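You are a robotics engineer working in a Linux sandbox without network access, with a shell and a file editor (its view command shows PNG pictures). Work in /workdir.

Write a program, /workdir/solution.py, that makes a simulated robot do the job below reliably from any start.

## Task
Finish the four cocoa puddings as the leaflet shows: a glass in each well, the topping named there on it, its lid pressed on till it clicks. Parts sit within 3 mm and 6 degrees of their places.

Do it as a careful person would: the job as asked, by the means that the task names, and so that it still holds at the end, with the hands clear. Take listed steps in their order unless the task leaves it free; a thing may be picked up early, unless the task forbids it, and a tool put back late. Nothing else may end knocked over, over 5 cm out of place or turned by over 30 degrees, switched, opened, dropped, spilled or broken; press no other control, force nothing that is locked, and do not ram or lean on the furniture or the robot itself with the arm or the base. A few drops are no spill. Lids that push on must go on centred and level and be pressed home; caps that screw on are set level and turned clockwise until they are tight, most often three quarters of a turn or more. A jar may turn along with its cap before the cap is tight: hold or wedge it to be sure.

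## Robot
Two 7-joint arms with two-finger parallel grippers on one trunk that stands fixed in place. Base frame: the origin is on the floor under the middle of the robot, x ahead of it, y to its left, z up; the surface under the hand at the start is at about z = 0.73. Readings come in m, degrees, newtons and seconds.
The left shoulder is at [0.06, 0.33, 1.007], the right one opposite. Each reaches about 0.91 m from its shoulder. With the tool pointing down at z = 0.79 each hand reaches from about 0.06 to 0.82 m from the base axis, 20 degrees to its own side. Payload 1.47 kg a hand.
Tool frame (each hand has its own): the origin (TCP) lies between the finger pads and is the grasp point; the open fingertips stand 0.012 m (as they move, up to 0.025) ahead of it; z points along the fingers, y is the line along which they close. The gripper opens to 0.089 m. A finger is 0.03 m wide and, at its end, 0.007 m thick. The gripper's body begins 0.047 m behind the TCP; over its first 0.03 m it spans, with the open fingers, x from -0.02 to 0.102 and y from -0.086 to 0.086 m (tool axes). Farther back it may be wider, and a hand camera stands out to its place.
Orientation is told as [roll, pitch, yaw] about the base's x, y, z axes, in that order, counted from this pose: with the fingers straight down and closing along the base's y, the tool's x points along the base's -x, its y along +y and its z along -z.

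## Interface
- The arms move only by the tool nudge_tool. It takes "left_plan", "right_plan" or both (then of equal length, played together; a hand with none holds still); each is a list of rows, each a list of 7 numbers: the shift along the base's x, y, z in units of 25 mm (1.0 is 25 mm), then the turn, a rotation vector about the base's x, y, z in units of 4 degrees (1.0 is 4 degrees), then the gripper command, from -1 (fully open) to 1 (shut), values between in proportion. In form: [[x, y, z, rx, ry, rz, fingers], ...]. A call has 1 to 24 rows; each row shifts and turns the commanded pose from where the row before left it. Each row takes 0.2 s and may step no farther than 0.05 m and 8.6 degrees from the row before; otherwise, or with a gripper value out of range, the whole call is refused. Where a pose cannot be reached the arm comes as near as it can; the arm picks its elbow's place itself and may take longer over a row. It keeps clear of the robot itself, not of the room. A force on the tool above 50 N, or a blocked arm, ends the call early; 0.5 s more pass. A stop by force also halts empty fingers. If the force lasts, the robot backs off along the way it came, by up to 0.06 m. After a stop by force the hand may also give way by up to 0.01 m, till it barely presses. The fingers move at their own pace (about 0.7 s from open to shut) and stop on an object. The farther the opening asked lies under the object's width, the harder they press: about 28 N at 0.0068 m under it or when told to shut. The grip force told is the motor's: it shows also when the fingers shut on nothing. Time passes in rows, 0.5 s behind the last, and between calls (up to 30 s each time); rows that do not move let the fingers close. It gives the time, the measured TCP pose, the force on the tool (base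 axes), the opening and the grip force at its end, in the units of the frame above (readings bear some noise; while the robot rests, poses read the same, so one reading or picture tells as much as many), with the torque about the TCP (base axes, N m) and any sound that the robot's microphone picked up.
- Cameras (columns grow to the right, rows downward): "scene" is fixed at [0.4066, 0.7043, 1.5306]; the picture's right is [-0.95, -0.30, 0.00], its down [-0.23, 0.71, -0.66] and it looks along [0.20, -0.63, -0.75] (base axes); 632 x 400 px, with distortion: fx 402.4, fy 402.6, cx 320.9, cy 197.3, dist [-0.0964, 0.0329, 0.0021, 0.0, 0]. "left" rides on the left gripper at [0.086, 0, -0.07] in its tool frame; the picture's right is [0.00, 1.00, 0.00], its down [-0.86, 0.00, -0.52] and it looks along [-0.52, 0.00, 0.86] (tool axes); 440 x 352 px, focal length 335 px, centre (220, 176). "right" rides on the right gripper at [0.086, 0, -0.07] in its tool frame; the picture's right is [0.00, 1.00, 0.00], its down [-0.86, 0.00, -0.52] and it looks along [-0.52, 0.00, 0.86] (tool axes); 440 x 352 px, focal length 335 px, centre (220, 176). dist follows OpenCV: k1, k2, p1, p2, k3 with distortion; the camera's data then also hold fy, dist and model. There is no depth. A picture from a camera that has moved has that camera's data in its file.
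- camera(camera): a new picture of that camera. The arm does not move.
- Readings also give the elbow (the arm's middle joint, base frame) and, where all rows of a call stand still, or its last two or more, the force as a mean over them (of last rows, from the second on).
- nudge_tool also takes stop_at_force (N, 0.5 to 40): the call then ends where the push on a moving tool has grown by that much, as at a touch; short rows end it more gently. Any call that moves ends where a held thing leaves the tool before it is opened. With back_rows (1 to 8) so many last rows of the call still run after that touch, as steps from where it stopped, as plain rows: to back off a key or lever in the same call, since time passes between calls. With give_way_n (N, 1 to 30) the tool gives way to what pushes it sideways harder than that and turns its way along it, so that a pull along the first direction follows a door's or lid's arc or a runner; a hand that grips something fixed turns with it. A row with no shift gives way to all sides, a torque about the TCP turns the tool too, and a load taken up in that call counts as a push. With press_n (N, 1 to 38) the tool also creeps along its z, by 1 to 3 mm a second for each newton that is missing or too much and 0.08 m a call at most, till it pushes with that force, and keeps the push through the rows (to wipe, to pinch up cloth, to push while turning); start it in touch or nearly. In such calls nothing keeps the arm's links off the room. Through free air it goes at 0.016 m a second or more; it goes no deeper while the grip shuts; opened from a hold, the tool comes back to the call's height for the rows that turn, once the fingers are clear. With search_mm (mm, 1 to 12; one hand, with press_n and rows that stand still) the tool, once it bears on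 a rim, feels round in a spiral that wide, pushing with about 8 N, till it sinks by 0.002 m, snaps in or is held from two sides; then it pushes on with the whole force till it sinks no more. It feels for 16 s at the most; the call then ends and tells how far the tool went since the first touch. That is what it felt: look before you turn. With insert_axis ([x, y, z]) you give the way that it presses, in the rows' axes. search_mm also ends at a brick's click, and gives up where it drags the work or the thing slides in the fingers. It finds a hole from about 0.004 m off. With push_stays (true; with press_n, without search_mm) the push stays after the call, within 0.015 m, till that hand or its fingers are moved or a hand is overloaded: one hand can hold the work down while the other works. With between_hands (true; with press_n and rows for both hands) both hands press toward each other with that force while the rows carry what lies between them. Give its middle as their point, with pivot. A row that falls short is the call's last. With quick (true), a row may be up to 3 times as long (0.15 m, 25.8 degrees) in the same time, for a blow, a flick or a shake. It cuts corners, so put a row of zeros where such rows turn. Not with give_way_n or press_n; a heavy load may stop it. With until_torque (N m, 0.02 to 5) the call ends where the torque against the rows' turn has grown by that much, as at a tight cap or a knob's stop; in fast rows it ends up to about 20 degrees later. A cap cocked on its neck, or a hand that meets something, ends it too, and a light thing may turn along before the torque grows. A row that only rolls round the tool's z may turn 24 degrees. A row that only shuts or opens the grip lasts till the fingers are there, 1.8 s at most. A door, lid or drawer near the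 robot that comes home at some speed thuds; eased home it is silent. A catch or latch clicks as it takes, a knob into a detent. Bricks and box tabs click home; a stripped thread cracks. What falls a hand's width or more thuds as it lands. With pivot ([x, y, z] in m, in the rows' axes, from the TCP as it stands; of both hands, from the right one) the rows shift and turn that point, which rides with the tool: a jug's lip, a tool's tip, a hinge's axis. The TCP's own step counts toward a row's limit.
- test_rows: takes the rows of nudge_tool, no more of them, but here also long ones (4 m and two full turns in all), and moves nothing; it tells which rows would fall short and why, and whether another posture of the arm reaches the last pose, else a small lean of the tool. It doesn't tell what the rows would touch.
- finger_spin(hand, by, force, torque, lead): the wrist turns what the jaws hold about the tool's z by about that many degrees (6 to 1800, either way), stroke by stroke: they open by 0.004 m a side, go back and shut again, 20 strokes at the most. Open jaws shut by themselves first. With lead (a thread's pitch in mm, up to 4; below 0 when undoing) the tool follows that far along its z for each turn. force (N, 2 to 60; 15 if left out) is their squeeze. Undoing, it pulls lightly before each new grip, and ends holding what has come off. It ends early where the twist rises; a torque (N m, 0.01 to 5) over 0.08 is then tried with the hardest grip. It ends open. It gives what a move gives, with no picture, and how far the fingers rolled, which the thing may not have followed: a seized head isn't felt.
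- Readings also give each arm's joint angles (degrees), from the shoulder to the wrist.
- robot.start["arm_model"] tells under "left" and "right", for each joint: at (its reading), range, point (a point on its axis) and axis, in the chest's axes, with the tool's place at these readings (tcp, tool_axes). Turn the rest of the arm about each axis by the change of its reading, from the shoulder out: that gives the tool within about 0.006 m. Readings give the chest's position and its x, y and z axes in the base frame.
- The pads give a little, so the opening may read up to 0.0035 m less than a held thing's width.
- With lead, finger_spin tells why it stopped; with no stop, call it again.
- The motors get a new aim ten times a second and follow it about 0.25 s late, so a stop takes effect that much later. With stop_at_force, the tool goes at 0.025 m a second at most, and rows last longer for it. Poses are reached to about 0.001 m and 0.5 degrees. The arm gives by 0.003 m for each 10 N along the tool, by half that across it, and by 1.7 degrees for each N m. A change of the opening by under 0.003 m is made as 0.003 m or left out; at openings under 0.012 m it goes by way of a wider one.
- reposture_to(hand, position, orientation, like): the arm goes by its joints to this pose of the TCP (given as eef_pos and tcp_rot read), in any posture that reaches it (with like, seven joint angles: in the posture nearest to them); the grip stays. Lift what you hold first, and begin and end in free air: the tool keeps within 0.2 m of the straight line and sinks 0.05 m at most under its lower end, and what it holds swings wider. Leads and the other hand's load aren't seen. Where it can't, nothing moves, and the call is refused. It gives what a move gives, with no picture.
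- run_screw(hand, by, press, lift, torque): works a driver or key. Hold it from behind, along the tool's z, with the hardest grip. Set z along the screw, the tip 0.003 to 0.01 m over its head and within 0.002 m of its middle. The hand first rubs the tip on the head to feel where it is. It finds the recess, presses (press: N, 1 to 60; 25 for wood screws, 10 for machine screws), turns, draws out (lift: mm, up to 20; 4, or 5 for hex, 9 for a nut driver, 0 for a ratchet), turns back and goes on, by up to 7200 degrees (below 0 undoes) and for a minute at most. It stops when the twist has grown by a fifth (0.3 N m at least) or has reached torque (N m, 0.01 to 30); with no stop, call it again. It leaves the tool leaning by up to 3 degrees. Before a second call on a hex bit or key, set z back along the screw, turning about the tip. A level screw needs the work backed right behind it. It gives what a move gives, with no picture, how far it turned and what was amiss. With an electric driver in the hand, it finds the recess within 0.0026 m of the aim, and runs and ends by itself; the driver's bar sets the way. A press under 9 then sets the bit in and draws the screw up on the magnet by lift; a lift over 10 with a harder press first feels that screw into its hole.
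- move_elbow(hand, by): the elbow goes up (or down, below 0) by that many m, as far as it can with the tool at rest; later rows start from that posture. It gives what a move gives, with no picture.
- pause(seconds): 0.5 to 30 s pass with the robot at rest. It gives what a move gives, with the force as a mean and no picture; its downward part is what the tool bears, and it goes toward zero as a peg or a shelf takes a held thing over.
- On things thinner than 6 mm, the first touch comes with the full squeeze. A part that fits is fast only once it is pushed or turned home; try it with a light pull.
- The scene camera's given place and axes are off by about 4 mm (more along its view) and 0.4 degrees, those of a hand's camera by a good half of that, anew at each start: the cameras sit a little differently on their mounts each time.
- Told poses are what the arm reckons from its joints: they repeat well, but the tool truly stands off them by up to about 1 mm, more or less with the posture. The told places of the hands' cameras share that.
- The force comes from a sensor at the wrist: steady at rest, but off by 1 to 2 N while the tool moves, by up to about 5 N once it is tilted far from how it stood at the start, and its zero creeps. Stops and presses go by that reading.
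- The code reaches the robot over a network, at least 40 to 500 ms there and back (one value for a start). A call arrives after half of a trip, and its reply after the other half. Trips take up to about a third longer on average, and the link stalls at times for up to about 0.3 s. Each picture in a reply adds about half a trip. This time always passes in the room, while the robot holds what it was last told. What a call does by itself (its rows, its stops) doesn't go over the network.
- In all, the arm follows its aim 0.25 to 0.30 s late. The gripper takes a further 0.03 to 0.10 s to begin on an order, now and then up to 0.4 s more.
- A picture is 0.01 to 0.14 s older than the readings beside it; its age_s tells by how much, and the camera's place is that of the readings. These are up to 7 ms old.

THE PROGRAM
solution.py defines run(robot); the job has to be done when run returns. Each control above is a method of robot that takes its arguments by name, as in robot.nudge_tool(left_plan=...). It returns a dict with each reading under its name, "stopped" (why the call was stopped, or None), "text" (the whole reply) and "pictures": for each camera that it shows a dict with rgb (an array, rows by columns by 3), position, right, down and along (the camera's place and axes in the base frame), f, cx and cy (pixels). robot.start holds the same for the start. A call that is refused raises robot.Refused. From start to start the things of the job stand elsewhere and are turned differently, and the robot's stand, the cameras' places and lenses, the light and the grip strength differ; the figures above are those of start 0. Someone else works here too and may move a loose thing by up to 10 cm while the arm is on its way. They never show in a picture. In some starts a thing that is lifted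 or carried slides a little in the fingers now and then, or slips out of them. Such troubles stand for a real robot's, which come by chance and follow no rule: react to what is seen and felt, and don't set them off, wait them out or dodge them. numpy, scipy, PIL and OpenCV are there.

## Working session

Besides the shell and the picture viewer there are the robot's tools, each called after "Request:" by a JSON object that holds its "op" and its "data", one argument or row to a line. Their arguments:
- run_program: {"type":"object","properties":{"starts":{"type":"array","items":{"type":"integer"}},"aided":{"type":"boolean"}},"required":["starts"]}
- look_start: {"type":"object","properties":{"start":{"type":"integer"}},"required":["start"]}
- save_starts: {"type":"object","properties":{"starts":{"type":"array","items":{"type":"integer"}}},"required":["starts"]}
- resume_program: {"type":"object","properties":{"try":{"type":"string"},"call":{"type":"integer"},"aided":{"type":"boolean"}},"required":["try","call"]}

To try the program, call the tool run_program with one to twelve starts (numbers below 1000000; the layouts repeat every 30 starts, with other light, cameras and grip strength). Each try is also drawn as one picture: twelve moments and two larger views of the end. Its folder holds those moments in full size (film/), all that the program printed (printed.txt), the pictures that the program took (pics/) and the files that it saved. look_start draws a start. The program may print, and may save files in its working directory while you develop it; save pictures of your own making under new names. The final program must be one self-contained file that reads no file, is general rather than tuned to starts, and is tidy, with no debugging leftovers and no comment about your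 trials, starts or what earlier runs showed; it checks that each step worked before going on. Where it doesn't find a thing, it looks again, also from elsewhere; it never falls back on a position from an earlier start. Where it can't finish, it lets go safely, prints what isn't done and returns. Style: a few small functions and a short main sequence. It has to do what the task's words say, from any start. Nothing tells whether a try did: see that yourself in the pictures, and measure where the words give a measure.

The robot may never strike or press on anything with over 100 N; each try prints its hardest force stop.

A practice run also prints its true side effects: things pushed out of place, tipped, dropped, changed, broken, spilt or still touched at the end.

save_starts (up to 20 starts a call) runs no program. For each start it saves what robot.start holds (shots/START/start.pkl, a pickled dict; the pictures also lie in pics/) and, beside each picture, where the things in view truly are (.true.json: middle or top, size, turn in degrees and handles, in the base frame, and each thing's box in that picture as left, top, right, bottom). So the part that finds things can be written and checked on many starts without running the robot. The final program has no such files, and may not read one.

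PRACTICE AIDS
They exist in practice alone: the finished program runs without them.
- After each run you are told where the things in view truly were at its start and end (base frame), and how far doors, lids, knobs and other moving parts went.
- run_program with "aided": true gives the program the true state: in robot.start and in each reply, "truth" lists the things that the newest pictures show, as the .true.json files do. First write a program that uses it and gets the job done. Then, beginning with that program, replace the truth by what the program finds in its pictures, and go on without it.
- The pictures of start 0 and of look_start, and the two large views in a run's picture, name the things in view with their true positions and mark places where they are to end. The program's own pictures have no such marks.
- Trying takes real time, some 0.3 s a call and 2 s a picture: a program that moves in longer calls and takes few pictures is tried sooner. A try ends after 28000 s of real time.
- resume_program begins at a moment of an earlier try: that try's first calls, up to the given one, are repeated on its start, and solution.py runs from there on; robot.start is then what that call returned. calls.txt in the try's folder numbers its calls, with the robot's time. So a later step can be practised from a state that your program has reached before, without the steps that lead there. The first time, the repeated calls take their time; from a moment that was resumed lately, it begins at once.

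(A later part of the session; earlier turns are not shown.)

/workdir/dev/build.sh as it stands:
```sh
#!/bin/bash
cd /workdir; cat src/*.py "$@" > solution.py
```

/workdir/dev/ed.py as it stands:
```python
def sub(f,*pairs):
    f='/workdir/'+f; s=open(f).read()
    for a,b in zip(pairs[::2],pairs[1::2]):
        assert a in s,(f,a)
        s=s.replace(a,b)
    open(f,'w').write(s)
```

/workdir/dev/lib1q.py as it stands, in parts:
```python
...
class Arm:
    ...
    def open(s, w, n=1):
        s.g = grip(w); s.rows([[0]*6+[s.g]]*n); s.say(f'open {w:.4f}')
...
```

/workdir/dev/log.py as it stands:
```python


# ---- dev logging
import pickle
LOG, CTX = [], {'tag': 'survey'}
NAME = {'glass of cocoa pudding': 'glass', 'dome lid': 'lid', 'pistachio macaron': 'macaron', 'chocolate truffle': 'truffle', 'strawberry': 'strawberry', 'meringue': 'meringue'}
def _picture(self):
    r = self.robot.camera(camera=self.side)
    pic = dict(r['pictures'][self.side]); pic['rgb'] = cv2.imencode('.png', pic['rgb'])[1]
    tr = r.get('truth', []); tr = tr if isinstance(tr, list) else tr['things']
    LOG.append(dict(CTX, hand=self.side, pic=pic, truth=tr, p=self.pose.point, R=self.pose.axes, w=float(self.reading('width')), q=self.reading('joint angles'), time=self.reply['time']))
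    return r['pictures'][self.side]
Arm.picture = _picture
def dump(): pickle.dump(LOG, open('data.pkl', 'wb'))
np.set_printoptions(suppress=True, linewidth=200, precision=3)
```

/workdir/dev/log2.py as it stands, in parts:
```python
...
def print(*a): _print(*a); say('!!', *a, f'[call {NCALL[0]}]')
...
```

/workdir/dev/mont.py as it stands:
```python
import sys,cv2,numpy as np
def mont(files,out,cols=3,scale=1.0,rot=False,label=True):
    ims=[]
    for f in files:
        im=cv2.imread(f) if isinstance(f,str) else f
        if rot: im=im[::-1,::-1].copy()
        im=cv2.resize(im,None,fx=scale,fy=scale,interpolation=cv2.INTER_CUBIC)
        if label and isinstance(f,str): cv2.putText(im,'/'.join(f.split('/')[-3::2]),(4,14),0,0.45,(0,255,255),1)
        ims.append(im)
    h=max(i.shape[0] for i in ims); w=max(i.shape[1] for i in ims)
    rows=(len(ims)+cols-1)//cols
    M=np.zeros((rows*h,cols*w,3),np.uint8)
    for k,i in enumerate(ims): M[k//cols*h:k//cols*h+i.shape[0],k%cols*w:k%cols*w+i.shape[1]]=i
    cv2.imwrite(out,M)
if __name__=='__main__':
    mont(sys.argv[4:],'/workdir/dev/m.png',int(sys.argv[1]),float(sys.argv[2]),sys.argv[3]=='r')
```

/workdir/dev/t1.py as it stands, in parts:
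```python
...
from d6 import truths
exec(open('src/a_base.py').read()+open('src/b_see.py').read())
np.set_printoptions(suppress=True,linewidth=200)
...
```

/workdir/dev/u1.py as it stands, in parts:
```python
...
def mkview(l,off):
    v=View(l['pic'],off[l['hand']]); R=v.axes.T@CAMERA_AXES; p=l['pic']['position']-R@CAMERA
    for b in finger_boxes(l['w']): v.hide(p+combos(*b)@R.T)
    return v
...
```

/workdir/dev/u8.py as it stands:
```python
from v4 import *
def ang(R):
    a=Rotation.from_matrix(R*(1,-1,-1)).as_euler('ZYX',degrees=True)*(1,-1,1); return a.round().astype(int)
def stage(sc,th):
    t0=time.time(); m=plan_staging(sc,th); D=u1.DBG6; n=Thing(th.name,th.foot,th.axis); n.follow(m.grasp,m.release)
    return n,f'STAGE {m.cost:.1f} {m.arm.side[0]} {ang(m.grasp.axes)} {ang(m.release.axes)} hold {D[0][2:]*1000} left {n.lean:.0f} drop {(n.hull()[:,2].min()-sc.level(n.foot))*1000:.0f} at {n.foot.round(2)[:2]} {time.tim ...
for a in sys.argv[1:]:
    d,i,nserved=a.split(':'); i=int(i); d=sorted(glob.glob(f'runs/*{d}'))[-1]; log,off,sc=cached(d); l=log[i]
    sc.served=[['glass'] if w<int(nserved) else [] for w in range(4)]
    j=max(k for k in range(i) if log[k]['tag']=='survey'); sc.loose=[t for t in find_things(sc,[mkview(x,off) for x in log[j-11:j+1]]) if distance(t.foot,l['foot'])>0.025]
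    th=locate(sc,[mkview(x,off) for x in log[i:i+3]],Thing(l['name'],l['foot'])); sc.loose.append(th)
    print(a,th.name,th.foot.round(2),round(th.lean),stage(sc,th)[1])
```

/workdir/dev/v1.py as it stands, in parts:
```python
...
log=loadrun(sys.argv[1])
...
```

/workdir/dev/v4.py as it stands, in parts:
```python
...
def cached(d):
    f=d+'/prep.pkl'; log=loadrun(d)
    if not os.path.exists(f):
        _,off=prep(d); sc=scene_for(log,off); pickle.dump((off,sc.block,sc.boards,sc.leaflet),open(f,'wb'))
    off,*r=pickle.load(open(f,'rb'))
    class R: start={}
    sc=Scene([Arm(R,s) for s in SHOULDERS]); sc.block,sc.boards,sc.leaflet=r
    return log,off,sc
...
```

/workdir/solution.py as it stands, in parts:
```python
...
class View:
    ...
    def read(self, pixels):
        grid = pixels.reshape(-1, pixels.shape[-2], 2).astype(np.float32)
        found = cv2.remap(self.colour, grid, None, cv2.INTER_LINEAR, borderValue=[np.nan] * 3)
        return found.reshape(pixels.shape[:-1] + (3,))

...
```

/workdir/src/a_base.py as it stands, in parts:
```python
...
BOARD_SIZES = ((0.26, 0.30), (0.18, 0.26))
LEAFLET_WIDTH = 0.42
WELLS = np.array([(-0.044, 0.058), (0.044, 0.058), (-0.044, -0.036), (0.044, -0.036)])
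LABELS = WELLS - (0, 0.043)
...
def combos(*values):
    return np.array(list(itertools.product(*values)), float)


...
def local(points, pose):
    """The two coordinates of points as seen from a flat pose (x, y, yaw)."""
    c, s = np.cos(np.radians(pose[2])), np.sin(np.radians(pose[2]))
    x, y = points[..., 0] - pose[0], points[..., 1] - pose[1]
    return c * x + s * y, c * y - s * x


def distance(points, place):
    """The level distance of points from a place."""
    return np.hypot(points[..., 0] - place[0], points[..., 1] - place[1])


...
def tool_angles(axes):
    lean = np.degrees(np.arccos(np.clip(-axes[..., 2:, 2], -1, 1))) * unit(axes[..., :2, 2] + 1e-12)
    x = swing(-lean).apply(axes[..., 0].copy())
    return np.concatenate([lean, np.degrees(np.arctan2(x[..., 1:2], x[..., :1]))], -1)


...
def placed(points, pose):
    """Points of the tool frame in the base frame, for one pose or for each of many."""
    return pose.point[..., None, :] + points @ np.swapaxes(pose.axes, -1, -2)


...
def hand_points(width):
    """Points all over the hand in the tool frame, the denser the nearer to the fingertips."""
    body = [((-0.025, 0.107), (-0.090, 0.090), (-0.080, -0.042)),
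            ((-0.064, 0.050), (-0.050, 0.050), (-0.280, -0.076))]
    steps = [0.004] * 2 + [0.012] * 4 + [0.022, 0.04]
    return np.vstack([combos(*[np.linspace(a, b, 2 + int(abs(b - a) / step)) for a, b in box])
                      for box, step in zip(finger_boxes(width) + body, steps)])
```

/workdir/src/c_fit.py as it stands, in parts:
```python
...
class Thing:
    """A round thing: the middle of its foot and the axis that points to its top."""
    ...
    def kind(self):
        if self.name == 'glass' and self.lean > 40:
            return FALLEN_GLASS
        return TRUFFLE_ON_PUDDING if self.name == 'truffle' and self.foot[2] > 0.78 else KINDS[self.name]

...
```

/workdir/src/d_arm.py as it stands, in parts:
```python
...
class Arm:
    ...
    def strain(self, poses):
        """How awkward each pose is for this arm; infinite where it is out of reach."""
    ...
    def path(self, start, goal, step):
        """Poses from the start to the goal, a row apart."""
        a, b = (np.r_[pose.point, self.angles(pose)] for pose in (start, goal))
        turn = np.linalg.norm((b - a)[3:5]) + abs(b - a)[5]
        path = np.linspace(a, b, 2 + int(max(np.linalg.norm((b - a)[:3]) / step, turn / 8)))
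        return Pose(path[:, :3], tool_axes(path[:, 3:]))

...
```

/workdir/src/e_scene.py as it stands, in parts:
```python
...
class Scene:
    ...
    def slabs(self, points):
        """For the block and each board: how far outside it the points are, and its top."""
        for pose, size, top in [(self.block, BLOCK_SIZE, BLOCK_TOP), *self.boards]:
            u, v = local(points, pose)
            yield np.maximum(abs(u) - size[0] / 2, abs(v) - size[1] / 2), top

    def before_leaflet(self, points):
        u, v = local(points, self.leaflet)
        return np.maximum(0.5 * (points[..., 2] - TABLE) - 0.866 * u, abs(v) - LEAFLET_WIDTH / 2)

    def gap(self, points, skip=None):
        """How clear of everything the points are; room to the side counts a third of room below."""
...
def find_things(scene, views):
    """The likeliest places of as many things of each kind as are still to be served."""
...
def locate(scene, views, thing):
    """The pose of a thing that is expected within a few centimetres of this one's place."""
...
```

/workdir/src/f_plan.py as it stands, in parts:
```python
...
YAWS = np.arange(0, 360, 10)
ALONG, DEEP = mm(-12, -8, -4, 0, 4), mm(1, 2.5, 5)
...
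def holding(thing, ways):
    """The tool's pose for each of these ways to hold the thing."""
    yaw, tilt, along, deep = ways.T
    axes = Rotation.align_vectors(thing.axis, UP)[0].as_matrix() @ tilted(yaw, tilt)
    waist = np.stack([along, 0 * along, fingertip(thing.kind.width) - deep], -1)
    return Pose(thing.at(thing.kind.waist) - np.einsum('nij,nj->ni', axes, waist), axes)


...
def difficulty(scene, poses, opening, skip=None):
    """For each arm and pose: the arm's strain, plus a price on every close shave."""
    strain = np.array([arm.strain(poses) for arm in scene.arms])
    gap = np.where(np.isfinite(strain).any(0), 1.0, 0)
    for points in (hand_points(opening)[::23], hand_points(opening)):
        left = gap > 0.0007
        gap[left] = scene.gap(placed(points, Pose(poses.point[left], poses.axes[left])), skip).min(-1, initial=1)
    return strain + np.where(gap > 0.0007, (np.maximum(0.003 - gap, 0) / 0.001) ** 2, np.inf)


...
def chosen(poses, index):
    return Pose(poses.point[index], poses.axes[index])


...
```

```bash
cd /workdir && cat src/b_see.py src/c_fit.py
```

```text
# ---------------------------------------------------------------- pictures

class View:
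    """A hand camera's picture as (log R/G, log B/G, log G); NaN where something hides the room."""

    def __init__(self, picture, offset=(0, 0, 0)):
        self.axes = np.array([picture[k] for k in ('right', 'down', 'along')])
        self.eye = picture['position'] + np.array(offset) @ self.axes
        self.f, self.centre = picture['f'], np.array([picture['cx'], picture['cy']]) - 0.5
        smooth = cv2.GaussianBlur(np.asarray(picture['rgb'], np.float32), (0, 0), 0.7)
        r, g, b = cv2.split(np.log(smooth + 6))
        self.colour = np.dstack([r - g, b - g, g])

    def project(self, points):
        q = (points - self.eye) @ self.axes.T
        return q[..., :2] / np.maximum(q[..., 2:], 0.01) * self.f + self.centre

    def rays(self, pixels):
        return unit(at_height((pixels - self.centre) / self.f, 1) @ self.axes)

    def read(self, pixels):
        grid = pixels.reshape(-1, pixels.shape[-2], 2).astype(np.float32)
        found = cv2.remap(self.colour, grid, None, cv2.INTER_LINEAR, borderValue=[np.nan] * 3)
        return found.reshape(pixels.shape[:-1] + (3,))

    def sample(self, points):
        return self.read(self.project(points))

    def hide(self, points):
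        """Blanks out the hull of these points."""
        mask = np.zeros(self.colour.shape[:2], np.uint8)
        cv2.fillConvexPoly(mask, cv2.convexHull(self.project(points).round().astype(np.int32)), 1)
        self.colour[cv2.dilate(mask, np.ones((5, 5))) > 0] = np.nan


def camera_offset(pictures):
    """Where a camera truly sits on its mount, from the grey fingers' edges against the wood."""
    y = OPEN / 2
    edges = [((0.012, y, 0.0112), (-0.012, y, 0.0112)), ((-0.0152, y, 0.008), (-0.0152, y, -0.008)),
             ((0.0150, 0.0500, 0.0112), (0.0150, 0.0475, 0.0112)),
             ((0.0160, 0.0505, 0.0), (0.0160, 0.0505, 0.008))]
    lines = np.array([np.linspace(a, b, 8)[::s] * (1, s, 1) for a, b in edges for s in (-1, 1)])
    view = View(dict(pictures[0], position=CAMERA, right=CAMERA_AXES[0], down=CAMERA_AXES[1],
                     along=CAMERA_AXES[2]))
    view.colour = np.mean([View(p).colour for p in pictures], 0)
    ends = view.project(lines)
    inward = unit(ends[:, -1:] - ends[:, :1])[..., ::-1] * (1, -1)

    def sides(offsets, by):
        pixels = view.project(lines - (offsets @ CAMERA_AXES)[:, None, None])
        return [view.read((pixels + d * inward).reshape(len(offsets), -1, 2)) for d in (by, -by)]

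    def greyer(offsets):
        return np.nan_to_num(np.subtract(*sides(offsets, 3)) @ PALE).mean(-1)

    def sharper(offsets):
        return sum(np.nan_to_num(abs(np.subtract(*np.exp(sides(offsets, by))[..., 2]))).mean(-1)
                   for by in (0.7, 1.5))

    global DBG2; DBG2 = view, lines
    rough, _ = climb(lambda o: greyer(o) + sharper(o) / 100, (0, 0, 0), mm(9, 9, 9), n=15)
    return climb(sharper, rough, mm(0.7, 1, 2))[0] - mm(0, 0.6, 0)


# ---------------------------------------------------------------- finding things

CELL = 0.002
GRID = np.stack(np.meshgrid(np.arange(0.28, 1.0, CELL), np.arange(-0.66, 0.68, CELL),
                            indexing='ij'), -1)
PALE = np.array([-1.0, 1.0, 0.0])              # tint of marble and paper


def from_above(views, z, grid=GRID):
    return np.array([view.sample(at_height(grid, z)) for view in views])


def match(image, plus, minus, yaws):
    """(x, y, yaw, contrast) of a flat pattern of points at each cell's best yaw, the best first."""
    half = int(np.linalg.norm(np.vstack([plus, minus]), axis=1).max() / CELL) + 2
    image = cv2.GaussianBlur(np.nan_to_num(image).astype(np.float32), (0, 0), 0.8)
    scores = []
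    for yaw in yaws:
        kernel = np.zeros((2 * half + 1,) * 2, np.float32)
        for points, sign in ((plus, 1), (minus, -1)):
            cells = (laid(points, (0, 0, yaw)) / CELL).round().astype(int) + half
            np.add.at(kernel, tuple(cells.T), sign / len(points))
        scores.append(cv2.filter2D(image, -1, kernel, borderType=cv2.BORDER_CONSTANT))
    found = np.dstack([GRID, yaws[np.argmax(scores, 0)], np.max(scores, 0)]).reshape(-1, 4)
    return found[np.argsort(-found[:, 3])]


def label_frames(grow):
    return np.vstack([frame(LABEL_SIZE, grow, centre, 8) for centre in LABELS])


def fit_block(views, pose, turn=4):
    """The block's pose refined on its labels' edges, and the share of those edges that shows."""
    def contrast(poses):
        steps = [np.clip(view.sample(at_height(laid(label_frames(d), poses), BLOCK_TOP))[..., 2]
                         - view.sample(at_height(laid(label_frames(-d), poses), BLOCK_TOP))[..., 2],
                         0, 1) for view in views for d in mm(0.7, 1.6)]
        return np.nan_to_num(np.nanmean(steps, 0)).mean(-1)

    return climb(contrast, pose, (0.006, 0.006, turn))


def relief(maps, limit):
    """How far each cell stands out from its surroundings, over all these maps."""
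    around = [cv2.GaussianBlur(np.nan_to_num(m), (0, 0), 6)
              / cv2.GaussianBlur(np.isfinite(m) * 1.0, (0, 0), 6) for m in np.float64(maps)]
    return np.nanmean(np.clip((maps - np.array(around)) / limit, -1, 1), 0)


def paleness(maps):
    """How much paler than the wood each cell of each map is."""
    return np.array([m - np.nanpercentile(m, 25) for m in maps @ PALE])


def find_block(views):
    plus = np.vstack([label_frames(0.003), frame(BLOCK_SIZE, -0.003)])
    minus = np.vstack([label_frames(-0.002), frame(BLOCK_SIZE, 0.004)])
    image = relief(from_above(views, BLOCK_TOP) @ (PALE + UP), 0.6)
    return fit_block(views, match(image, plus, minus, np.arange(0, 360, 3))[0, :3])


def read_labels(views, block):
    """The topping that is named under each well."""
    def ink(image):
        rows, columns = np.nonzero(image > 0.5 * image.max())
        word = image[rows.min():rows.max() + 1, columns.min():columns.max() + 1]
        word = cv2.GaussianBlur(cv2.resize(word, (120, 16), interpolation=cv2.INTER_AREA), (0, 0), 1.5)
        return unit((word - word.mean()).ravel())

    patch = combos(np.arange(0.0058, -0.006, -0.0004), np.arange(-0.0352, 0.0354, 0.0004))[:, ::-1]
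    seen = []
    for centre in LABELS:
        points = at_height(laid(patch + centre, block), BLOCK_TOP).reshape(30, -1, 3)
        words = [np.exp(view.sample(points)[..., 2]) for view in views]
        seen.append([ink(w - np.percentile(w, 10)) for w in words if np.isfinite(w).all()])
    drawn = {name: ink(cv2.putText(np.zeros((80, 520), np.float32), name.upper(), (10, 60),
                                   cv2.FONT_HERSHEY_SIMPLEX, 2, 1.0, 7)) for name in TOPPINGS}
    fits = [{name: np.mean([word @ drawn[name] for word in words] or [0]) for name in TOPPINGS}
            for words in seen]
    global DBG; DBG = fits
    return max(itertools.permutations(TOPPINGS), key=lambda names: sum(map(dict.get, fits, names)))


def fit_board(views, pose, size):
    """The board's pose refined on those of its edges whose side wall is turned away."""
    def sharpness(poses):
        inner, outer = (at_height(laid(frame(size, d), poses), BOARD_TOP) for d in mm(-0.8, 0.8))
        steps = np.array([np.where(np.sum(unit(outer - inner) * (view.eye - outer), -1) < 0.03,
                                   (view.sample(inner) - view.sample(outer)) @ (1, 0, 1), np.nan)
                          for view in views])
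        steps = np.nanmean(np.clip(steps, -0.25, 0.25).reshape(len(views), len(poses), 8, -1), (0, 3))
        return np.nanmean(abs(steps), -1)

    return climb(sharpness, pose, (0.004, 0.004, 1), n=9)[0]


def cross_grain(maps):
    """From -1 where the grain runs as on most of the table to 1 where it runs across that."""
    dx, dy = np.nan_to_num(np.gradient(maps, axis=(1, 2)))
    grain = (dx + 1j * dy) ** 2 / (dx ** 2 + dy ** 2 + 1e-4)
    across = -(grain * np.conj(grain.sum() / abs(grain.sum()))).real
    return np.nanmean(np.where(np.isfinite(maps), across, np.nan), 0)


def find_boards(views):
    """Pose and size of each board; their wood is redder than the table's and has its own grain."""
    maps = from_above(views, BOARD_TOP)
    for m in maps:
        odd = abs(cv2.GaussianBlur(m[..., 0], (3, 3), 0) - np.nanmedian(m[..., 0]) - 0.03) > 0.18
        m[cv2.dilate(np.uint8(odd), np.ones((5, 5))) > 0] = np.nan
    image = relief(maps[..., 0], 0.04) + cross_grain(maps[..., 2])
    large, small = (match(image, *[np.vstack([frame(size, s * d, n=40) for d in mm(3, 7, 11)])
                                   for s in (-1, 1)], np.arange(0, 180, 1.5)) for size in BOARD_SIZES)

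    def apart(found, other):
        return found[np.linalg.norm(found[:, :2] - other[:2], axis=1) > 0.22][0]

    pair = max([(large[0], apart(small, large[0])), (apart(large, small[0]), small[0])],
               key=lambda pair: pair[0][3] + pair[1][3])
    return [(fit_board(views, found[:3], size), size, BOARD_TOP) for found, size in zip(pair, BOARD_SIZES)]


def find_leaflet(views):
    """The pose of the middle of the leaflet's foot; its x axis points away from the robot."""
    image = np.nanmedian(paleness(from_above(views, TABLE)), 0)
    along = np.linspace(-0.5, 0.5, 40) * (LEAFLET_WIDTH - 0.01)
    beside = combos(mm(3, 6, 9, 12, 15), np.outer((-1, 1), LEAFLET_WIDTH / 2 + mm(15, 25, 35)).ravel())
    return match(np.clip(image, 0, 0.5), combos(mm(3, 9, 20), along),
                 np.vstack([combos(mm(-3, -8), along), beside]), np.arange(-30, 31, 1.5))[0]


def roundness(views, model, grid):
    """For each view and cell, up to 1: how fully an outline of the model's size and tint closes round it."""
    kind, scores = model.kind, []
    z, cosines = kind.shape[kind.shape[:, 0].argmax(), 1], circle(16) @ model.axis[:2]
    for colours in from_above(views, model.at(max(z, 0.008))[2], grid):
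        tint = (colours @ kind.tint / kind.contrast).astype(np.float32)

        def beside(by):
            return cv2.warpAffine(tint, np.float32([[1, 0, -by[1] / CELL], [0, 1, -by[0] / CELL]]),
                                  tint.shape[::-1], borderValue=np.nan)

        steps = []
        for way, radius in zip(circle(16), extent(kind.shape - (0, z), cosines)):
            outer = beside(way * (radius + 0.004))
            if model.name == 'lid':
                step = beside(way * 0.027) - np.maximum(outer, beside(way * 0.019))
            else:
                step = np.minimum(beside(way * (radius - 0.004)), beside(way * radius * 0.3)) - outer
            steps.append(np.clip(step, -0.5, 1))
        steps = np.array(steps)
        scores.append(np.where(np.isfinite(steps).sum(0) >= 13, np.nanmean(steps, 0), np.nan))
    return np.array(scores)


# ---------------------------------------------------------------- measuring a thing

EDGE_NOISE = 0.0005


class Thing:
    """A round thing: the middle of its foot and the axis that points to its top."""

    def __init__(self, name, foot, axis=UP):
        self.name, self.foot, self.axis = name, np.array(foot, float), axis
        (self.radius, self.height), self.handled = KINDS[name].body.max(0), False

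    @property
    def kind(self):
        if self.name == 'glass' and self.lean > 40:
            return FALLEN_GLASS
        return TRUFFLE_ON_PUDDING if self.name == 'truffle' and self.foot[2] > 0.78 else KINDS[self.name]

    @property
    def lean(self):
        return np.degrees(np.arccos(np.clip(self.axis[2], -1, 1)))

    @property
    def middle(self):
        return self.at(self.height / 2)

    def at(self, height):
        return self.foot + height * self.axis

    def rings(self, shape):
        side = unit(np.cross(self.axis, (0.6, 0.8, 0.013)))
        ring = circle(24) @ [side, np.cross(self.axis, side)]
        return np.vstack([self.at(z) + r * ring for r, z in shape])

    def hull(self):
        """Points round the whole thing, its clear parts included."""
        return self.rings(self.kind.body)

    def follow(self, before, after):
        """Moves along with a tool that goes from one pose to the other."""
        turn = after.axes @ before.axes.T
        self.foot, self.axis = after.point + turn @ (self.foot - before.point), turn @ self.axis


def extent(shape, cosines):
    """How far a round shape reaches from its foot in ways at these cosines to its axis."""
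    radii, heights = shape.T
    cosines = np.asarray(cosines)[..., None]
    return (radii * np.sqrt(np.maximum(1 - cosines ** 2, 0)) + heights * cosines).max(-1)


def closed_path(strength):
    """The strongest smooth path round a table of rays by steps along them."""
    rays, steps = strength.shape
    jump = 0.03 * np.subtract.outer(np.arange(steps), np.arange(steps)) ** 2
    total, before = np.zeros(steps), []
    for row in np.vstack([strength] * 2):
        options = total - jump
        before.append(options.argmax(1))
        total = options.max(1) + row
    path = [total.argmax()]
    for choice in before[:0:-1]:
        path.append(choice[path[-1]])
    return np.roll(path[::-1][rays // 2:rays // 2 + rays], rays // 2)


def outline(view, thing, leeway):
    """Outward normals of planes through the camera that graze the thing's coloured part."""
    kind, ways = thing.kind, circle(72)
    expected = view.project(thing.rings(kind.shape))
    middle = (expected.min(0) + expected.max(0)) / 2
    reach = ((expected - middle) @ ways.T).max(0)
    radii = (reach[:, None] / np.maximum(ways @ ways.T, 1e-6)).min(0)
    scale = view.f / np.linalg.norm(thing.at(kind.waist) - view.eye)
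    offsets = np.arange(-leeway * scale - 4, leeway * scale + 4, 0.5)
    pixels = middle + np.maximum(radii[:, None] + offsets, 0)[..., None] * ways[:, None]
    colours = view.read(pixels)
    tint = colours @ kind.tint / kind.contrast
    light = np.exp(colours * (1, 1, 0) + colours[..., 2:])
    light /= np.nanmean(light, (1, 2), keepdims=True)
    tinted = np.tanh((tint[:, 1:-11] + tint[:, 3:-9] - tint[:, 9:-3] - tint[:, 11:-1]) / 2)
    sharp = np.linalg.norm(light[:, 5:-7] - light[:, 7:-5], axis=-1)
    steps = 0.4 * tinted + 0.4 * np.tanh(sharp / 0.5) * (1 + tinted)
    path = closed_path(np.nan_to_num(steps))
    rays = np.arange(len(ways))
    near = np.clip(path[:, None] + np.arange(-2, 3), 0, steps.shape[1] - 1)
    clear = (steps[rays, path] > 0.12) & np.isfinite(steps[rays[:, None], near]).all(1)
    path = (np.roll(path, 1) + 2 * path + np.roll(path, -1)) / 4
    points = middle + (radii + offsets[6] + 0.5 * path)[:, None] * ways
    touch = (points @ ways[::2].T).argmax(0)
    usable = (clear & np.roll(clear, 1) & np.roll(clear, -1))[touch]
    normals = unit(np.cross(view.rays(points[touch]), view.rays(points[touch] + ways[::2, ::-1] * (1, -1))))
    global DBG3; DBG3 = points, clear
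    if len(kind.shape) == 1:                   # where a glass's side shows, it blurs the pudding's edge
        usable &= normals @ thing.axis > 0
    return normals[usable]


def fit_feet(thing, views, outlines, axes, spread):
    """For each trial axis, the foot that fits the outlines best and its misfit. The thing is
    expected within the spread of where it was, and each camera may be a little off its place."""
    normals = np.vstack(outlines)
    if len(normals) < 8 * len(views):
        raise Mishap(f'the {thing.name} does not show where it is looked for')
    which = np.repeat(np.arange(len(views)), [len(planes) for planes in outlines])
    eyes = np.array([view.eye for view in views])[which]
    feet = thing.middle - axes * thing.height / 2
    wanted = (np.sum(normals * eyes, -1) - feet @ normals.T - extent(thing.kind.shape, axes @ normals.T)) / EDGE_NOISE
    slack = [normals * (which == i)[:, None] * 0.0006 for i in range(len(views))]
    rows = np.hstack([normals * spread, np.full((len(normals), 1), 0.0001), *slack]) / EDGE_NOISE
    weights = np.ones_like(wanted)
    for _ in range(6):
        weighted = weights[:, None] * rows.T
        fit = np.linalg.solve(weighted @ rows + np.eye(rows.shape[1]), weighted @ wanted[..., None])[..., 0]
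        errors = fit @ rows.T - wanted
        weights = 1 / (1 + errors ** 2)
    misfit = (np.log1p(errors ** 2).sum(-1) + (fit ** 2).sum(-1)) / len(normals)
    return feet + fit[:, :3] * spread, misfit


def leaned(leans):
    """Axes for leans given as (toward x, toward y) in degrees."""
    return swing(np.negative(leans)).apply(UP)


def fit_thing(views, thing, levels):
    """The thing's pose from several views, and its misfit. It stands or lies on one of these
    levels, and it is unlikely to lean unless there is a step between them."""
    def fit(leans):
        leans *= np.linalg.norm(leans, axis=-1, keepdims=True) > slight
        axes, lean = leaned(leans), np.linalg.norm(leans, axis=-1)
        feet, misfit = fit_feet(thing, views, outlines, axes, mm(20, 20, 20))
        lowest = feet[:, 2] - extent(thing.kind.body, -axes[:, 2])
        afloat = abs(np.subtract.outer(lowest, levels)).min(-1) / 0.002
        unsteady = 0.03 + 0.12 * ((lean < 80) & (len(levels) == 1))
        return feet, misfit + 0.02 * np.minimum(afloat, 3) ** 2 + unsteady * (lean > 0)

    slight, span = thing.kind.leans
    for leeway in (0.3 * thing.radius + 0.003, 0.003, 0.002):
        outlines = [outline(view, thing, leeway) for view in views]
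        lean, score = climb(lambda leans: -fit(leans)[1], (0, 0), (span, span), n=17)
        thing = Thing(thing.name, fit(lean[None])[0][0], leaned(lean))
    level = levels[abs(levels - thing.foot[2]).argmin()]
    if thing.lean < 1 and abs(level - thing.foot[2]) < 0.004:
        thing.foot[2] = level
    global DBG4; DBG4 = -score, sum(map(len, outlines))
    return thing, -score


def right_way_round(views, glass):
    """A fallen glass with its ends told apart: the rim's double wall looks greener than the foot."""
    def redness(height):
        return np.nanmean([view.sample(glass.rings([(0.022, height)]))[:, 0] for view in views])

    for view in views:
        view.hide(glass.rings(glass.kind.shape))
    foot, beyond_foot, rim, beyond_rim = map(redness, mm(3, -6, 58, 67))
    global DBG7; DBG7 = np.round([foot, beyond_foot, rim, beyond_rim], 3)
    if foot - beyond_foot < rim - beyond_rim and glass.lean > 70:
        return Thing('glass', glass.at(0.061), -glass.axis)
    return glass


def refit(view, thing):
    """The thing with its place corrected from one view; its lean and height are taken as known."""
    for leeway in mm(6, 2):
        feet, misfit = fit_feet(thing, [view], [outline(view, thing, leeway)], thing.axis[None], mm(6, 6, 0.7))
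        thing = Thing(thing.name, at_height(feet[0, :2], thing.foot[2]), thing.axis)
    global DBG4; DBG4 = misfit[0], len(outline(view, thing, leeway))
    if misfit[0] > 1.5:
        raise Mishap(f'what is seen does not look like the {thing.name}')
    return thing
```

```bash
cd /workdir && cat dev/u1.py dev/v4.py dev/v1.py dev/v2.py dev/ed.py; ls runs | tail -30
```

```text
import sys,glob,time,warnings,pickle; sys.path.insert(0,'dev'); warnings.simplefilter('ignore')
from mont import mont
exec(''.join(open(f).read() for f in sorted(glob.glob('src/*.py'))))
np.set_printoptions(suppress=True,linewidth=200)
NAME={'glass of cocoa pudding':'glass','dome lid':'lid','pistachio macaron':'macaron','chocolate truffle':'truffle','strawberry':'strawberry','meringue':'meringue'}
def loadrun(d):
    log=pickle.load(open(d+'/data.pkl','rb'))
    for l in log: l['pic']['rgb']=cv2.imdecode(l['pic']['rgb'],1)
    return log
def mkview(l,off):
    v=View(l['pic'],off[l['hand']]); R=v.axes.T@CAMERA_AXES; p=l['pic']['position']-R@CAMERA
    for b in finger_boxes(l['w']): v.hide(p+combos(*b)@R.T)
    return v
def prep(d):
    log=loadrun(d); sv=[l for l in log if l['tag']=='survey'][:12]
    off={h:camera_offset([l['pic'] for l in sv if l['hand']==h]) for h in('left','right')}
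    return log,off
def truth_of(l,name,foot):
    c=[t for t in l['truth'] if NAME.get(t['name'])==name]
    return min(c,key=lambda t:np.linalg.norm(np.subtract(t['centre'],foot)[:2])) if c else None
def groups(log,tags=('close',)):
    G={}
    for l in log:
        if l['tag'] in tags: G.setdefault(l['id'],[]).append(l)
    return G.values()
def crop(l,c,r,size=200,gamma=0.7):
    c=np.round(c).astype(int); r=int(r)
    im=cv2.copyMakeBorder((255*(l['pic']['rgb']/255.)**gamma).astype(np.uint8),400,400,400,400,0)[c[1]+400-r:c[1]+400+r,c[0]+400-r:c[0]+400+r]
    k=size/(2*r); return cv2.resize(im,(size,size),interpolation=cv2.INTER_CUBIC)[:,:,::-1].copy(), lambda p: tuple(((p+0.5-c+r)*k).round().astype(int))
def mkscene(log,off):
    sv=[mkview(l,off) for l in [l for l in log if l['tag']=='survey'][:12]]
    class R: start={}
    sc=Scene([Arm(R,s) for s in SHOULDERS])
    sc.block,_=find_block(sv); sc.boards=find_boards(sv); sc.leaflet=find_leaflet(sv); sc.menu=read_labels(sv,sc.block); sc.loose=find_things(sc,sv)
    return sc
from u1 import *
import u1
# locate on recorded close views: run:name:[indices]
def scene_for(log,off,served=0):
    sv=[mkview(l,off) for l in [l for l in log if l['tag']=='survey'][:12]]
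    class R: start={}
    sc=Scene([Arm(R,s) for s in SHOULDERS]); sc.block,_=find_block(sv); sc.boards=find_boards(sv); sc.leaflet=find_leaflet(sv); return sc
import os
def cached(d):
    f=d+'/prep.pkl'; log=loadrun(d)
    if not os.path.exists(f):
        _,off=prep(d); sc=scene_for(log,off); pickle.dump((off,sc.block,sc.boards,sc.leaflet),open(f,'wb'))
    off,*r=pickle.load(open(f,'rb'))
    class R: start={}
    sc=Scene([Arm(R,s) for s in SHOULDERS]); sc.block,sc.boards,sc.leaflet=r
    return log,off,sc
if __name__=='__main__':
  for a in sys.argv[1:]:
    d,name,*idx=a.split(':'); d=sorted(glob.glob(f'runs/*{d}'))[-1]; log,off,sc=cached(d)
    for i,l in enumerate(log):
        if l['tag']!='close' or l['name']!=name or l['id']!=i or (idx and str(i) not in idx[0].split(',')): continue
        sc.served=[['glass'] if name!='glass' else [] for _ in WELLS]
        V=[mkview(l,off) for l in log[i:i+3]]; t=truth_of(l,name,l['foot']); t0=time.time()
        try: th=locate(sc,V,Thing(name,l['foot']))
        except Mishap as m: print(a[:12],i,m,t['tilt'],u1.DBG4); continue
        print(a[:12],i,'err',((th.middle-t['centre'])*1000).round(1),f"lean {th.lean:.0f} T{t['tilt']}",round(u1.DBG5[0],2),[float(x) for x in u1.DBG5[1]],u1.DBG4[1],*((th.axis.round(1),u1.DBG7,l.get('dropaxis',np.zeros(0)).round(1)) if th.kind is FALLEN_GLASS else ()),f'{time.time()-t0:.1f}s')
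from u1 import *
log=loadrun(sys.argv[1])
ims=[log[int(i)]['pic']['rgb'][:,:,::-1].copy() for i in sys.argv[3:]]
mont(ims,'dev/m.png',int(sys.argv[2]),1.0)
from u1 import *
# crops round the thing of each listed picture: run:index ...
ims=[]; cache={}
for a in sys.argv[3:]:
    d,i=a.split(':'); d=sorted(glob.glob(f'runs/*{d}'))[-1]
    log=cache.setdefault(d,None) or loadrun(d); cache[d]=log
    for j in (range(int(i[:-1]),int(i[:-1])+3) if i.endswith('+') else [int(i)]):
        l=log[j]; v=View(l['pic']); p=l['foot']+[0,0,0.01]
        ims.append(crop(l,v.project(p),float(sys.argv[2])*v.f/np.linalg.norm(p-v.eye),220,0.6)[0])
mont(ims,'dev/m.png',int(sys.argv[1]),1.0)
def sub(f,*pairs):
    f='/workdir/'+f; s=open(f).read()
    for a,b in zip(pairs[::2],pairs[1::2]):
        assert a in s,(f,a)
        s=s.replace(a,b)
    open(f,'w').write(s)
010_start1
010_start13
010_start15
011_start30
011_start32
011_start33
011_start35
011_start36
011_start37
011_start38
011_start40
011_start47
011_start50
011_start51
011_start56
012_start63
012_start66
012_start70
012_start73
012_start75
012_start77
012_start80
012_start86
013_start18
014_start103
014_start18
014_start93
014_start97
015_start102
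015_start109
```

```bash
cd /workdir && cat > dev/u9.py <<'EOF'
from v4 import *
a=sys.argv[1]
d,i,nserved=a.split(':'); i=int(i); d=sorted(glob.glob(f'runs/*{d}'))[-1]; log,off,sc=cached(d); l=log[i]
sc.served=[['glass'] if w<int(nserved) else [] for w in range(4)]
j=max(k for k in range(i) if log[k]['tag']=='survey'); sc.loose=[t for t in find_things(sc,[mkview(x,off) for x in log[j-11:j+1]]) if distance(t.foot,l['foot'])>0.025]
th=locate(sc,[mkview(x,off) for x in log[i:i+3]],Thing(l['name'],l['foot'])); sc.loose.append(th)
print(th.foot,th.axis,th.lean, sc.block, sc.leaflet, sc.boards)
ways = combos(YAWS, np.arange(-180, 180, 5), ALONG, DEEP)
rises = holding(th, ways).axes[:, 2]
ways = ways[(abs(rises[:, 1]) < 0.45) & (rises[:, 2] < -0.3)]
P=holding(th,ways); op=th.kind.width+0.007
st=np.array([arm.strain(P) for arm in sc.arms]).min(0)
ok=np.isfinite(st); print(len(ways),ok.sum())
P=chosen(P,ok); ways=ways[ok]; st=st[ok]
pts=placed(hand_points(op),P)
g=sc.gap(pts,th).min(-1)
for k in np.argsort(-g)[:10]:
    p=pts[k]; gg=sc.gap(p,th); w=p[gg.argmin()]
    print(ways[k],round(g[k]*1000,1),round(st[k],1),w.round(3),hand_points(op)[gg.argmin()].round(3),tool_angles(P.axes[k]).round(), 'leaf',(sc.before_leaflet(p).min()*1000).round(1))
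EOF
python3 dev/u9.py 014_start103:12:0; python3 dev/v1.py runs/014_start103 3 12 13 14
```

```text
[ 0.79219984 -0.08496644  0.7454075 ] [ 0.01515305  0.83678518 -0.54732161] 123.18345770147003 [  0.66384257   0.01396501 270.23906706] [0.838      0.012      0.         0.41596839] [(array([ 0.66391837, -0.24001166, 90.32653061]), (0.26, 0.3), 0.74), (array([ 0.68022741,  0.21862099, 89.89067055]), (0.18, 0.26), 0.74)]
6030 472
[ 60.    130.      0.004   0.001] 0.6 1.9 [ 0.769 -0.108  0.74 ] [-0.016 -0.029  0.013] [ 22.  10. 106.] leaf 26.7
[ 240.    -125.      -0.004    0.001] 0.5 2.0 [ 0.761 -0.075  0.752] [-0.016  0.022  0.003] [ 23.   5. -75.] leaf 24.5
[ 60.    125.      0.004   0.001] 0.5 1.9 [ 0.761 -0.075  0.752] [ 0.016 -0.022  0.003] [ 23.   5. 105.] leaf 28.1
[ 240.    -105.      -0.012    0.001] 0.4 5.6 [ 0.744 -0.075  0.756] [-0.017  0.036 -0.011] [ 28. -15. -79.] leaf 32.0
[ 60.     125.       0.004    0.0025] 0.3 1.9 [ 0.77  -0.073  0.73 ] [ 0.016 -0.023  0.025] [ 23.   5. 105.] leaf 26.9
[ 240.     -125.       -0.004     0.0025] 0.3 2.1 [ 0.77  -0.073  0.73 ] [-0.016  0.023  0.025] [ 23.   5. -75.] leaf 23.3
[ 240.    -115.      -0.008    0.001] 0.3 3.2 [ 0.777 -0.108  0.737] [0.016 0.023 0.025] [ 26.  -5. -77.] leaf 30.6
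[ 240.    -120.      -0.008    0.001] 0.3 2.4 [ 0.778 -0.108  0.735] [0.016 0.023 0.025] [ 25.  -0. -76.] leaf 28.9
[ 240.    -125.      -0.008    0.001] 0.2 2.0 [ 0.777 -0.109  0.738] [0.016 0.023 0.019] [ 23.   5. -75.] leaf 23.7
[ 240.    -110.      -0.008    0.001] -0.0 4.3 [ 0.771 -0.078  0.73 ] [-0.016  0.023  0.025] [ 27. -10. -78.] leaf 32.2
```

View /workdir/dev/m.png

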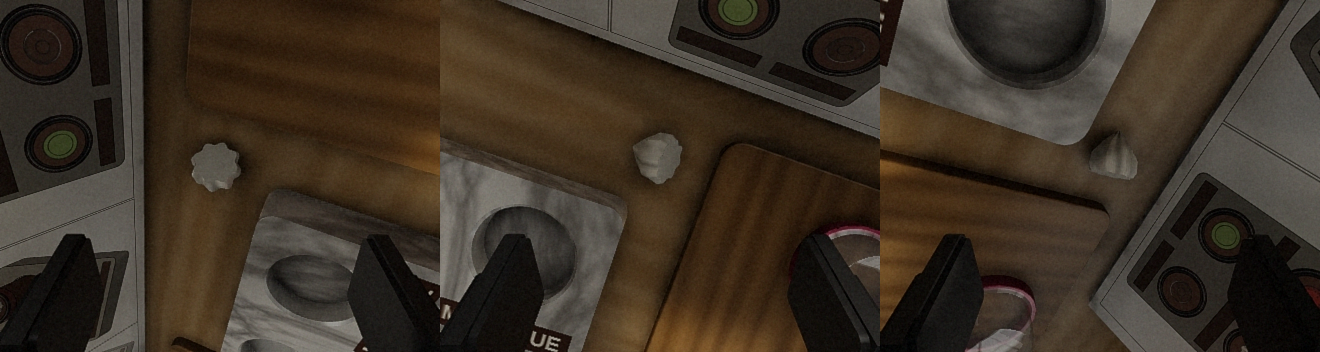

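```bash
cd /workdir && cat > /tmp/e.py <<'EOF'
import sys; sys.path.insert(0,'dev')
from ed import sub
sub('src/e_scene.py',
"""            u, v = local(points, pose)
            yield np.maximum(abs(u) - size[0] / 2, abs(v) - size[1] / 2), top
""",
"""            beyond = [np.maximum(abs(u) - side / 2 + CORNER, 0) for u, side in zip(local(points, pose), size)]
            yield np.hypot(*beyond) - CORNER, top
""")
sub('src/a_base.py', "LEAFLET_WIDTH = 0.42\n", "CORNER = 0.009                                 # radius of the block's and the boards' corners\nLEAFLET_WIDTH = 0.42\n")
sub('src/f_plan.py',
"""    gap = np.where(np.isfinite(strain).any(0), 1.0, 0)
""","""    gap = np.where(np.isfinite(strain).any(0), 1.0, -1.0)
""",
"left = gap > 0.0007","left = gap > -0.0003",
"return strain + np.where(gap > 0.0007, (np.maximum(0.003 - gap, 0) / 0.001) ** 2, np.inf)",
"return strain + np.where(gap > -0.0003, (np.maximum(0.003 - gap, 0) / 0.001) ** 2 + 60 * (gap < 0.0007), np.inf)")
EOF
python3 /tmp/e.py; python3 dev/u9.py 014_start103:12:0; python3 dev/u8.py 014_start103:12:0 014_start103:74:4
```

```text
[ 0.79219984 -0.08496644  0.7454075 ] [ 0.01515305  0.83678518 -0.54732161] 123.18345770147003 [  0.66384257   0.01396501 270.23906706] [0.838      0.012      0.         0.41596839] [(array([ 0.66391837, -0.24001166, 90.32653061]), (0.26, 0.3), 0.74), (array([ 0.68022741,  0.21862099, 89.89067055]), (0.18, 0.26), 0.74)]
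6030 472
[ 240.    -125.      -0.004    0.001] 1.1 2.0 [ 0.755 -0.077  0.749] [-0.016  0.029  0.003] [ 23.   5. -75.] leaf 24.5
[ 60.    125.      0.004   0.001] 1.1 1.9 [ 0.755 -0.077  0.749] [ 0.016 -0.029  0.003] [ 23.   5. 105.] leaf 28.1
[ 60.    130.      0.004   0.001] 0.6 1.9 [ 0.769 -0.108  0.74 ] [-0.016 -0.029  0.013] [ 22.  10. 106.] leaf 26.7
[ 240.    -120.      -0.004    0.001] 0.5 2.5 [ 0.755 -0.075  0.748] [-0.016  0.029  0.003] [ 25.  -0. -76.] leaf 29.5
[ 240.    -105.      -0.012    0.001] 0.4 5.6 [ 0.744 -0.075  0.756] [-0.017  0.036 -0.011] [ 28. -15. -79.] leaf 32.0
[ 60.     125.       0.004    0.0025] 0.3 1.9 [ 0.77  -0.073  0.73 ] [ 0.016 -0.023  0.025] [ 23.   5. 105.] leaf 26.9
[ 240.     -125.       -0.004     0.0025] 0.3 2.1 [ 0.77  -0.073  0.73 ] [-0.016  0.023  0.025] [ 23.   5. -75.] leaf 23.3
[ 240.    -115.      -0.008    0.001] 0.3 3.2 [ 0.777 -0.108  0.737] [0.016 0.023 0.025] [ 26.  -5. -77.] leaf 30.6
[ 240.    -120.      -0.008    0.001] 0.3 2.4 [ 0.778 -0.108  0.735] [0.016 0.023 0.025] [ 25.  -0. -76.] leaf 28.9
[ 60.    130.      0.      0.001] 0.3 1.8 [ 0.758 -0.073  0.741] [ 0.016 -0.029  0.013] [ 22.  10. 106.] leaf 27.8
014_start103:12:0 meringue [ 0.79 -0.08  0.75] 123 STAGE 9.3 r [105  -2 -24] [60 65  0] hold [4. 1.] left 60 drop 9 at [0.51 0.36] 0.1s
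014_start103:74:4 meringue [ 0.79 -0.08  0.75] 124 STAGE 7.6 r [-74   3  24] [ 60 -25   0] hold [-4.  1.] left 100 drop 0 at [0.41 0.05] 0.3s
```

```bash
cd /workdir && dev/build.sh dev/log.py dev/log2.py && python3 -c "import ast;ast.parse(open('solution.py').read())"
```

```text
(no output)
```

Request:
{"op": "run_program", "data": {
  "starts": [133,123,137,120],
  "aided": true
}}

```text
start 133: the program ran to its end; ended at 1641 s after 808 calls; force stops 0; side effects: none; picture: runs/016_start133/film.png
truly, at the start (base frame, m): marble serving block middle [0.665, 0.015, 0.743], turned -90.0 degrees; glass of cocoa pudding middle [0.621, 0.264, 0.771], turned -90.0 degrees; strawberry middle [0.641, -0.386, 0.742], turned -159.0 degrees; glass of cocoa pudding middle [0.647, 0.184, 0.771], turned -15.0 degrees; meringue middle [0.793, -0.074, 0.738], turned -151.0 degrees; glass of cocoa pudding middle [0.702, 0.261, 0.771], turned -14.0 degrees; pistachio macaron middle [0.506, -0.221, 0.744], turned -147.0 degrees; glass of cocoa pudding middle [0.731, 0.176, 0.771], turned -90.0 degrees; chocolate truffle middle [0.561, -0.32, 0.751], turned -29.0 degrees; dome lid middle [0.665, -0.198, 0.757], turned -90.0 degrees; dome lid middle [0.665, -0.303, 0.757], turned -90.0 degrees; dome lid middle [0.765, -0.198, 0.757], turned -90.0 degrees; dome lid middle [0.764, -0.33, 0.757], turned -73.0 degrees; topping board middle [0.665, -0.24, 0.735], turned -90.0 degrees
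truly, at the end (base frame, m): marble serving block middle [0.665, 0.015, 0.743], turned -90.0 degrees; glass of cocoa pudding middle [0.63, 0.059, 0.771], turned -111.0 degrees; strawberry middle [0.722, 0.058, 0.806], turned -40.0 degrees; glass of cocoa pudding middle [0.63, -0.029, 0.771], turned -33.0 degrees; meringue middle [0.721, -0.028, 0.806], turned 42.0 degrees; glass of cocoa pudding middle [0.723, 0.059, 0.771], turned -26.0 degrees; pistachio macaron middle [0.628, 0.059, 0.803], turned -106.0 degrees; glass of cocoa pudding middle [0.724, -0.028, 0.771], turned -94.0 degrees; chocolate truffle middle [0.629, -0.029, 0.805], turned 2.0 degrees; dome lid middle [0.723, 0.059, 0.811], turned -72.0 degrees; dome lid middle [0.724, -0.028, 0.811], turned -83.0 degrees; topping board middle [0.665, -0.24, 0.735], turned -90.0 degrees
Trying again: the glass does not show where it is looked for

start 123: the program ran to its end; ended at 1223 s after 685 calls; force stops 0; side effects: none; picture: runs/016_start123/film.png
truly, at the start (base frame, m): marble serving block middle [0.617, 0.159, 0.743], turned -90.0 degrees; glass of cocoa pudding middle [0.55, 0.42, 0.771], turned -89.0 degrees; strawberry middle [0.43, -0.044, 0.741], turned 151.0 degrees; glass of cocoa pudding middle [0.551, 0.332, 0.771], turned -89.0 degrees; meringue middle [0.527, -0.005, 0.752], turned -94.0 degrees; glass of cocoa pudding middle [0.66, 0.421, 0.771], turned -89.0 degrees; pistachio macaron middle [0.751, -0.078, 0.749], turned -121.0 degrees; glass of cocoa pudding middle [0.629, 0.339, 0.771], turned -176.0 degrees; chocolate truffle middle [0.662, 0.013, 0.751], turned 62.0 degrees; dome lid middle [0.633, -0.048, 0.757], turned -9.0 degrees;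 dome lid middle [0.54, -0.158, 0.757], turned 111.0 degrees; dome lid middle [0.619, -0.266, 0.747], turned 34.0 degrees; dome lid middle [0.768, -0.232, 0.752], turned -123.0 degrees; topping board middle [0.611, -0.101, 0.735], turned -94.0 degrees; glass board middle [0.61, 0.377, 0.735], turned -89.0 degrees
truly, at the end (base frame, m): marble serving block middle [0.617, 0.159, 0.743], turned -90.0 degrees; glass of cocoa pudding middle [0.582, 0.116, 0.771], turned -120.0 degrees; strawberry middle [0.675, 0.203, 0.806], turned -135.0 degrees; glass of cocoa pudding middle [0.676, 0.204, 0.771], turned -99.0 degrees; meringue middle [0.676, 0.116, 0.806], turned -76.0 degrees; glass of cocoa pudding middle [0.581, 0.203, 0.771], turned -109.0 degrees; pistachio macaron middle [0.581, 0.202, 0.803], turned -90.0 degrees; glass of cocoa pudding middle [0.676, 0.116, 0.771], turned 162.0 degrees; chocolate truffle middle [0.582, 0.115, 0.805], turned 61.0 degrees; dome lid middle [0.676, 0.116, 0.811], turned -4.0 degrees; dome lid middle [0.676, 0.204, 0.811], turned 153.0 degrees; dome lid middle [0.582, 0.116, 0.811], turned 63.0 degrees; dome lid middle [0.581, 0.203, 0.811], turned -84.0 degrees; glass board middle [0.61, 0.377, 0.735], turned -89.0 degrees
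Trying again: no lid is seen where it is looked for

start 137: the program ran to its end; ended at 1112 s after 658 calls; force stops 0; side effects: none; picture: runs/016_start137/film.png
truly, at the start (base frame, m): marble serving block middle [0.623, 0.121, 0.743], turned -90.0 degrees; glass of cocoa pudding middle [0.56, 0.362, 0.771], turned -105.0 degrees; strawberry middle [0.597, -0.019, 0.752], turned -63.0 degrees; glass of cocoa pudding middle [0.548, 0.29, 0.771], turned -91.0 degrees; meringue middle [0.764, 0.137, 0.742], turned -97.0 degrees; glass of cocoa pudding middle [0.66, 0.376, 0.771], turned -91.0 degrees; pistachio macaron middle [0.524, -0.279, 0.744], turned -142.0 degrees; glass of cocoa pudding middle [0.658, 0.288, 0.771], turned -91.0 degrees; chocolate truffle middle [0.513, -0.322, 0.741], turned 7.0 degrees; dome lid middle [0.615, -0.097, 0.757], turned -90.0 degrees; dome lid middle [0.596, -0.196, 0.757], turned 103.0 degrees; dome lid middle [0.734, -0.072, 0.757], turned 175.0 degrees; dome lid middle [0.8, -0.184, 0.747], turned -25.0 degrees; topping board middle [0.615, -0.14, 0.735], turned -90.0 degrees; glass board middle [0.609, 0.332, 0.735], turned -91.0 degrees
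truly, at the end (base frame, m): marble serving block middle [0.623, 0.121, 0.743], turned -90.0 degrees; glass of cocoa pudding middle [0.588, 0.077, 0.771], turned -135.0 degrees; strawberry middle [0.68, 0.163, 0.806], turned -32.0 degrees; glass of cocoa pudding middle [0.68, 0.165, 0.771], turned -130.0 degrees; meringue middle [0.682, 0.076, 0.806], turned -116.0 degrees; glass of cocoa pudding middle [0.587, 0.166, 0.771], turned -108.0 degrees; pistachio macaron middle [0.586, 0.164, 0.803], turned -4.0 degrees; glass of cocoa pudding middle [0.681, 0.077, 0.771], turned -111.0 degrees; chocolate truffle middle [0.588, 0.077, 0.805], turned 47.0 degrees; dome lid middle [0.68, 0.165, 0.811], turned -57.0 degrees; dome lid middle [0.588, 0.077, 0.811], turned 134.0 degrees; dome lid middle [0.681, 0.077, 0.811], turned -174.0 degrees; dome lid middle [0.587, 0.166, 0.811], turned -5.0 degrees; glass board middle [0.609, 0.332, 0.735], turned -91.0 degrees

start 120: the program ran to its end; ended at 1561 s after 747 calls; force stops 0; side effects: none; picture: runs/016_start120/film.png
truly, at the start (base frame, m): marble serving block middle [0.661, 0.163, 0.743], turned 3.0 degrees; glass of cocoa pudding middle [0.589, 0.413, 0.771], turned 24.0 degrees; strawberry middle [0.593, -0.004, 0.752], turned -166.0 degrees; glass of cocoa pudding middle [0.555, 0.333, 0.771], turned -90.0 degrees; meringue middle [0.585, -0.259, 0.742], turned 141.0 degrees; glass of cocoa pudding middle [0.665, 0.421, 0.771], turned -90.0 degrees; pistachio macaron middle [0.784, -0.142, 0.739], turned 2.0 degrees; glass of cocoa pudding middle [0.673, 0.324, 0.771], turned -136.0 degrees; chocolate truffle middle [0.712, -0.171, 0.751], turned 111.0 degrees; dome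 lid middle [0.589, -0.074, 0.757], turned 177.0 degrees; dome lid middle [0.674, -0.098, 0.757], turned 156.0 degrees; dome lid middle [0.703, -0.246, 0.752], turned 130.0 degrees; dome lid middle [0.517, -0.199, 0.757], turned -15.0 degrees; topping board middle [0.613, -0.089, 0.735], turned -90.0 degrees; glass board middle [0.615, 0.377, 0.735], turned -90.0 degrees
truly, at the end (base frame, m): marble serving block middle [0.661, 0.163, 0.743], turned 3.0 degrees; glass of cocoa pudding middle [0.62, 0.125, 0.771], turned -6.0 degrees; strawberry middle [0.613, 0.22, 0.806], turned -145.0 degrees; glass of cocoa pudding middle [0.703, 0.224, 0.771], turned -98.0 degrees; meringue middle [0.702, 0.223, 0.806], turned -177.0 degrees; glass of cocoa pudding middle [0.614, 0.219, 0.771], turned -109.0 degrees; pistachio macaron middle [0.619, 0.125, 0.803], turned 31.0 degrees; glass of cocoa pudding middle [0.708, 0.13, 0.771], turned -152.0 degrees; chocolate truffle middle [0.708, 0.131, 0.805], turned -177.0 degrees; dome lid middle [0.703, 0.224, 0.811], turned -150.0 degrees; dome lid middle [0.708, 0.13, 0.811], turned 169.0 degrees; dome lid middle [0.614, 0.219, 0.811], turned 169.0 degrees; dome lid middle [0.62, 0.125, 0.811], turned 16.0 degrees; glass board middle [0.615, 0.377, 0.735], turned -90.0 degrees
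Trying again: the macaron does not show where it is looked for
```

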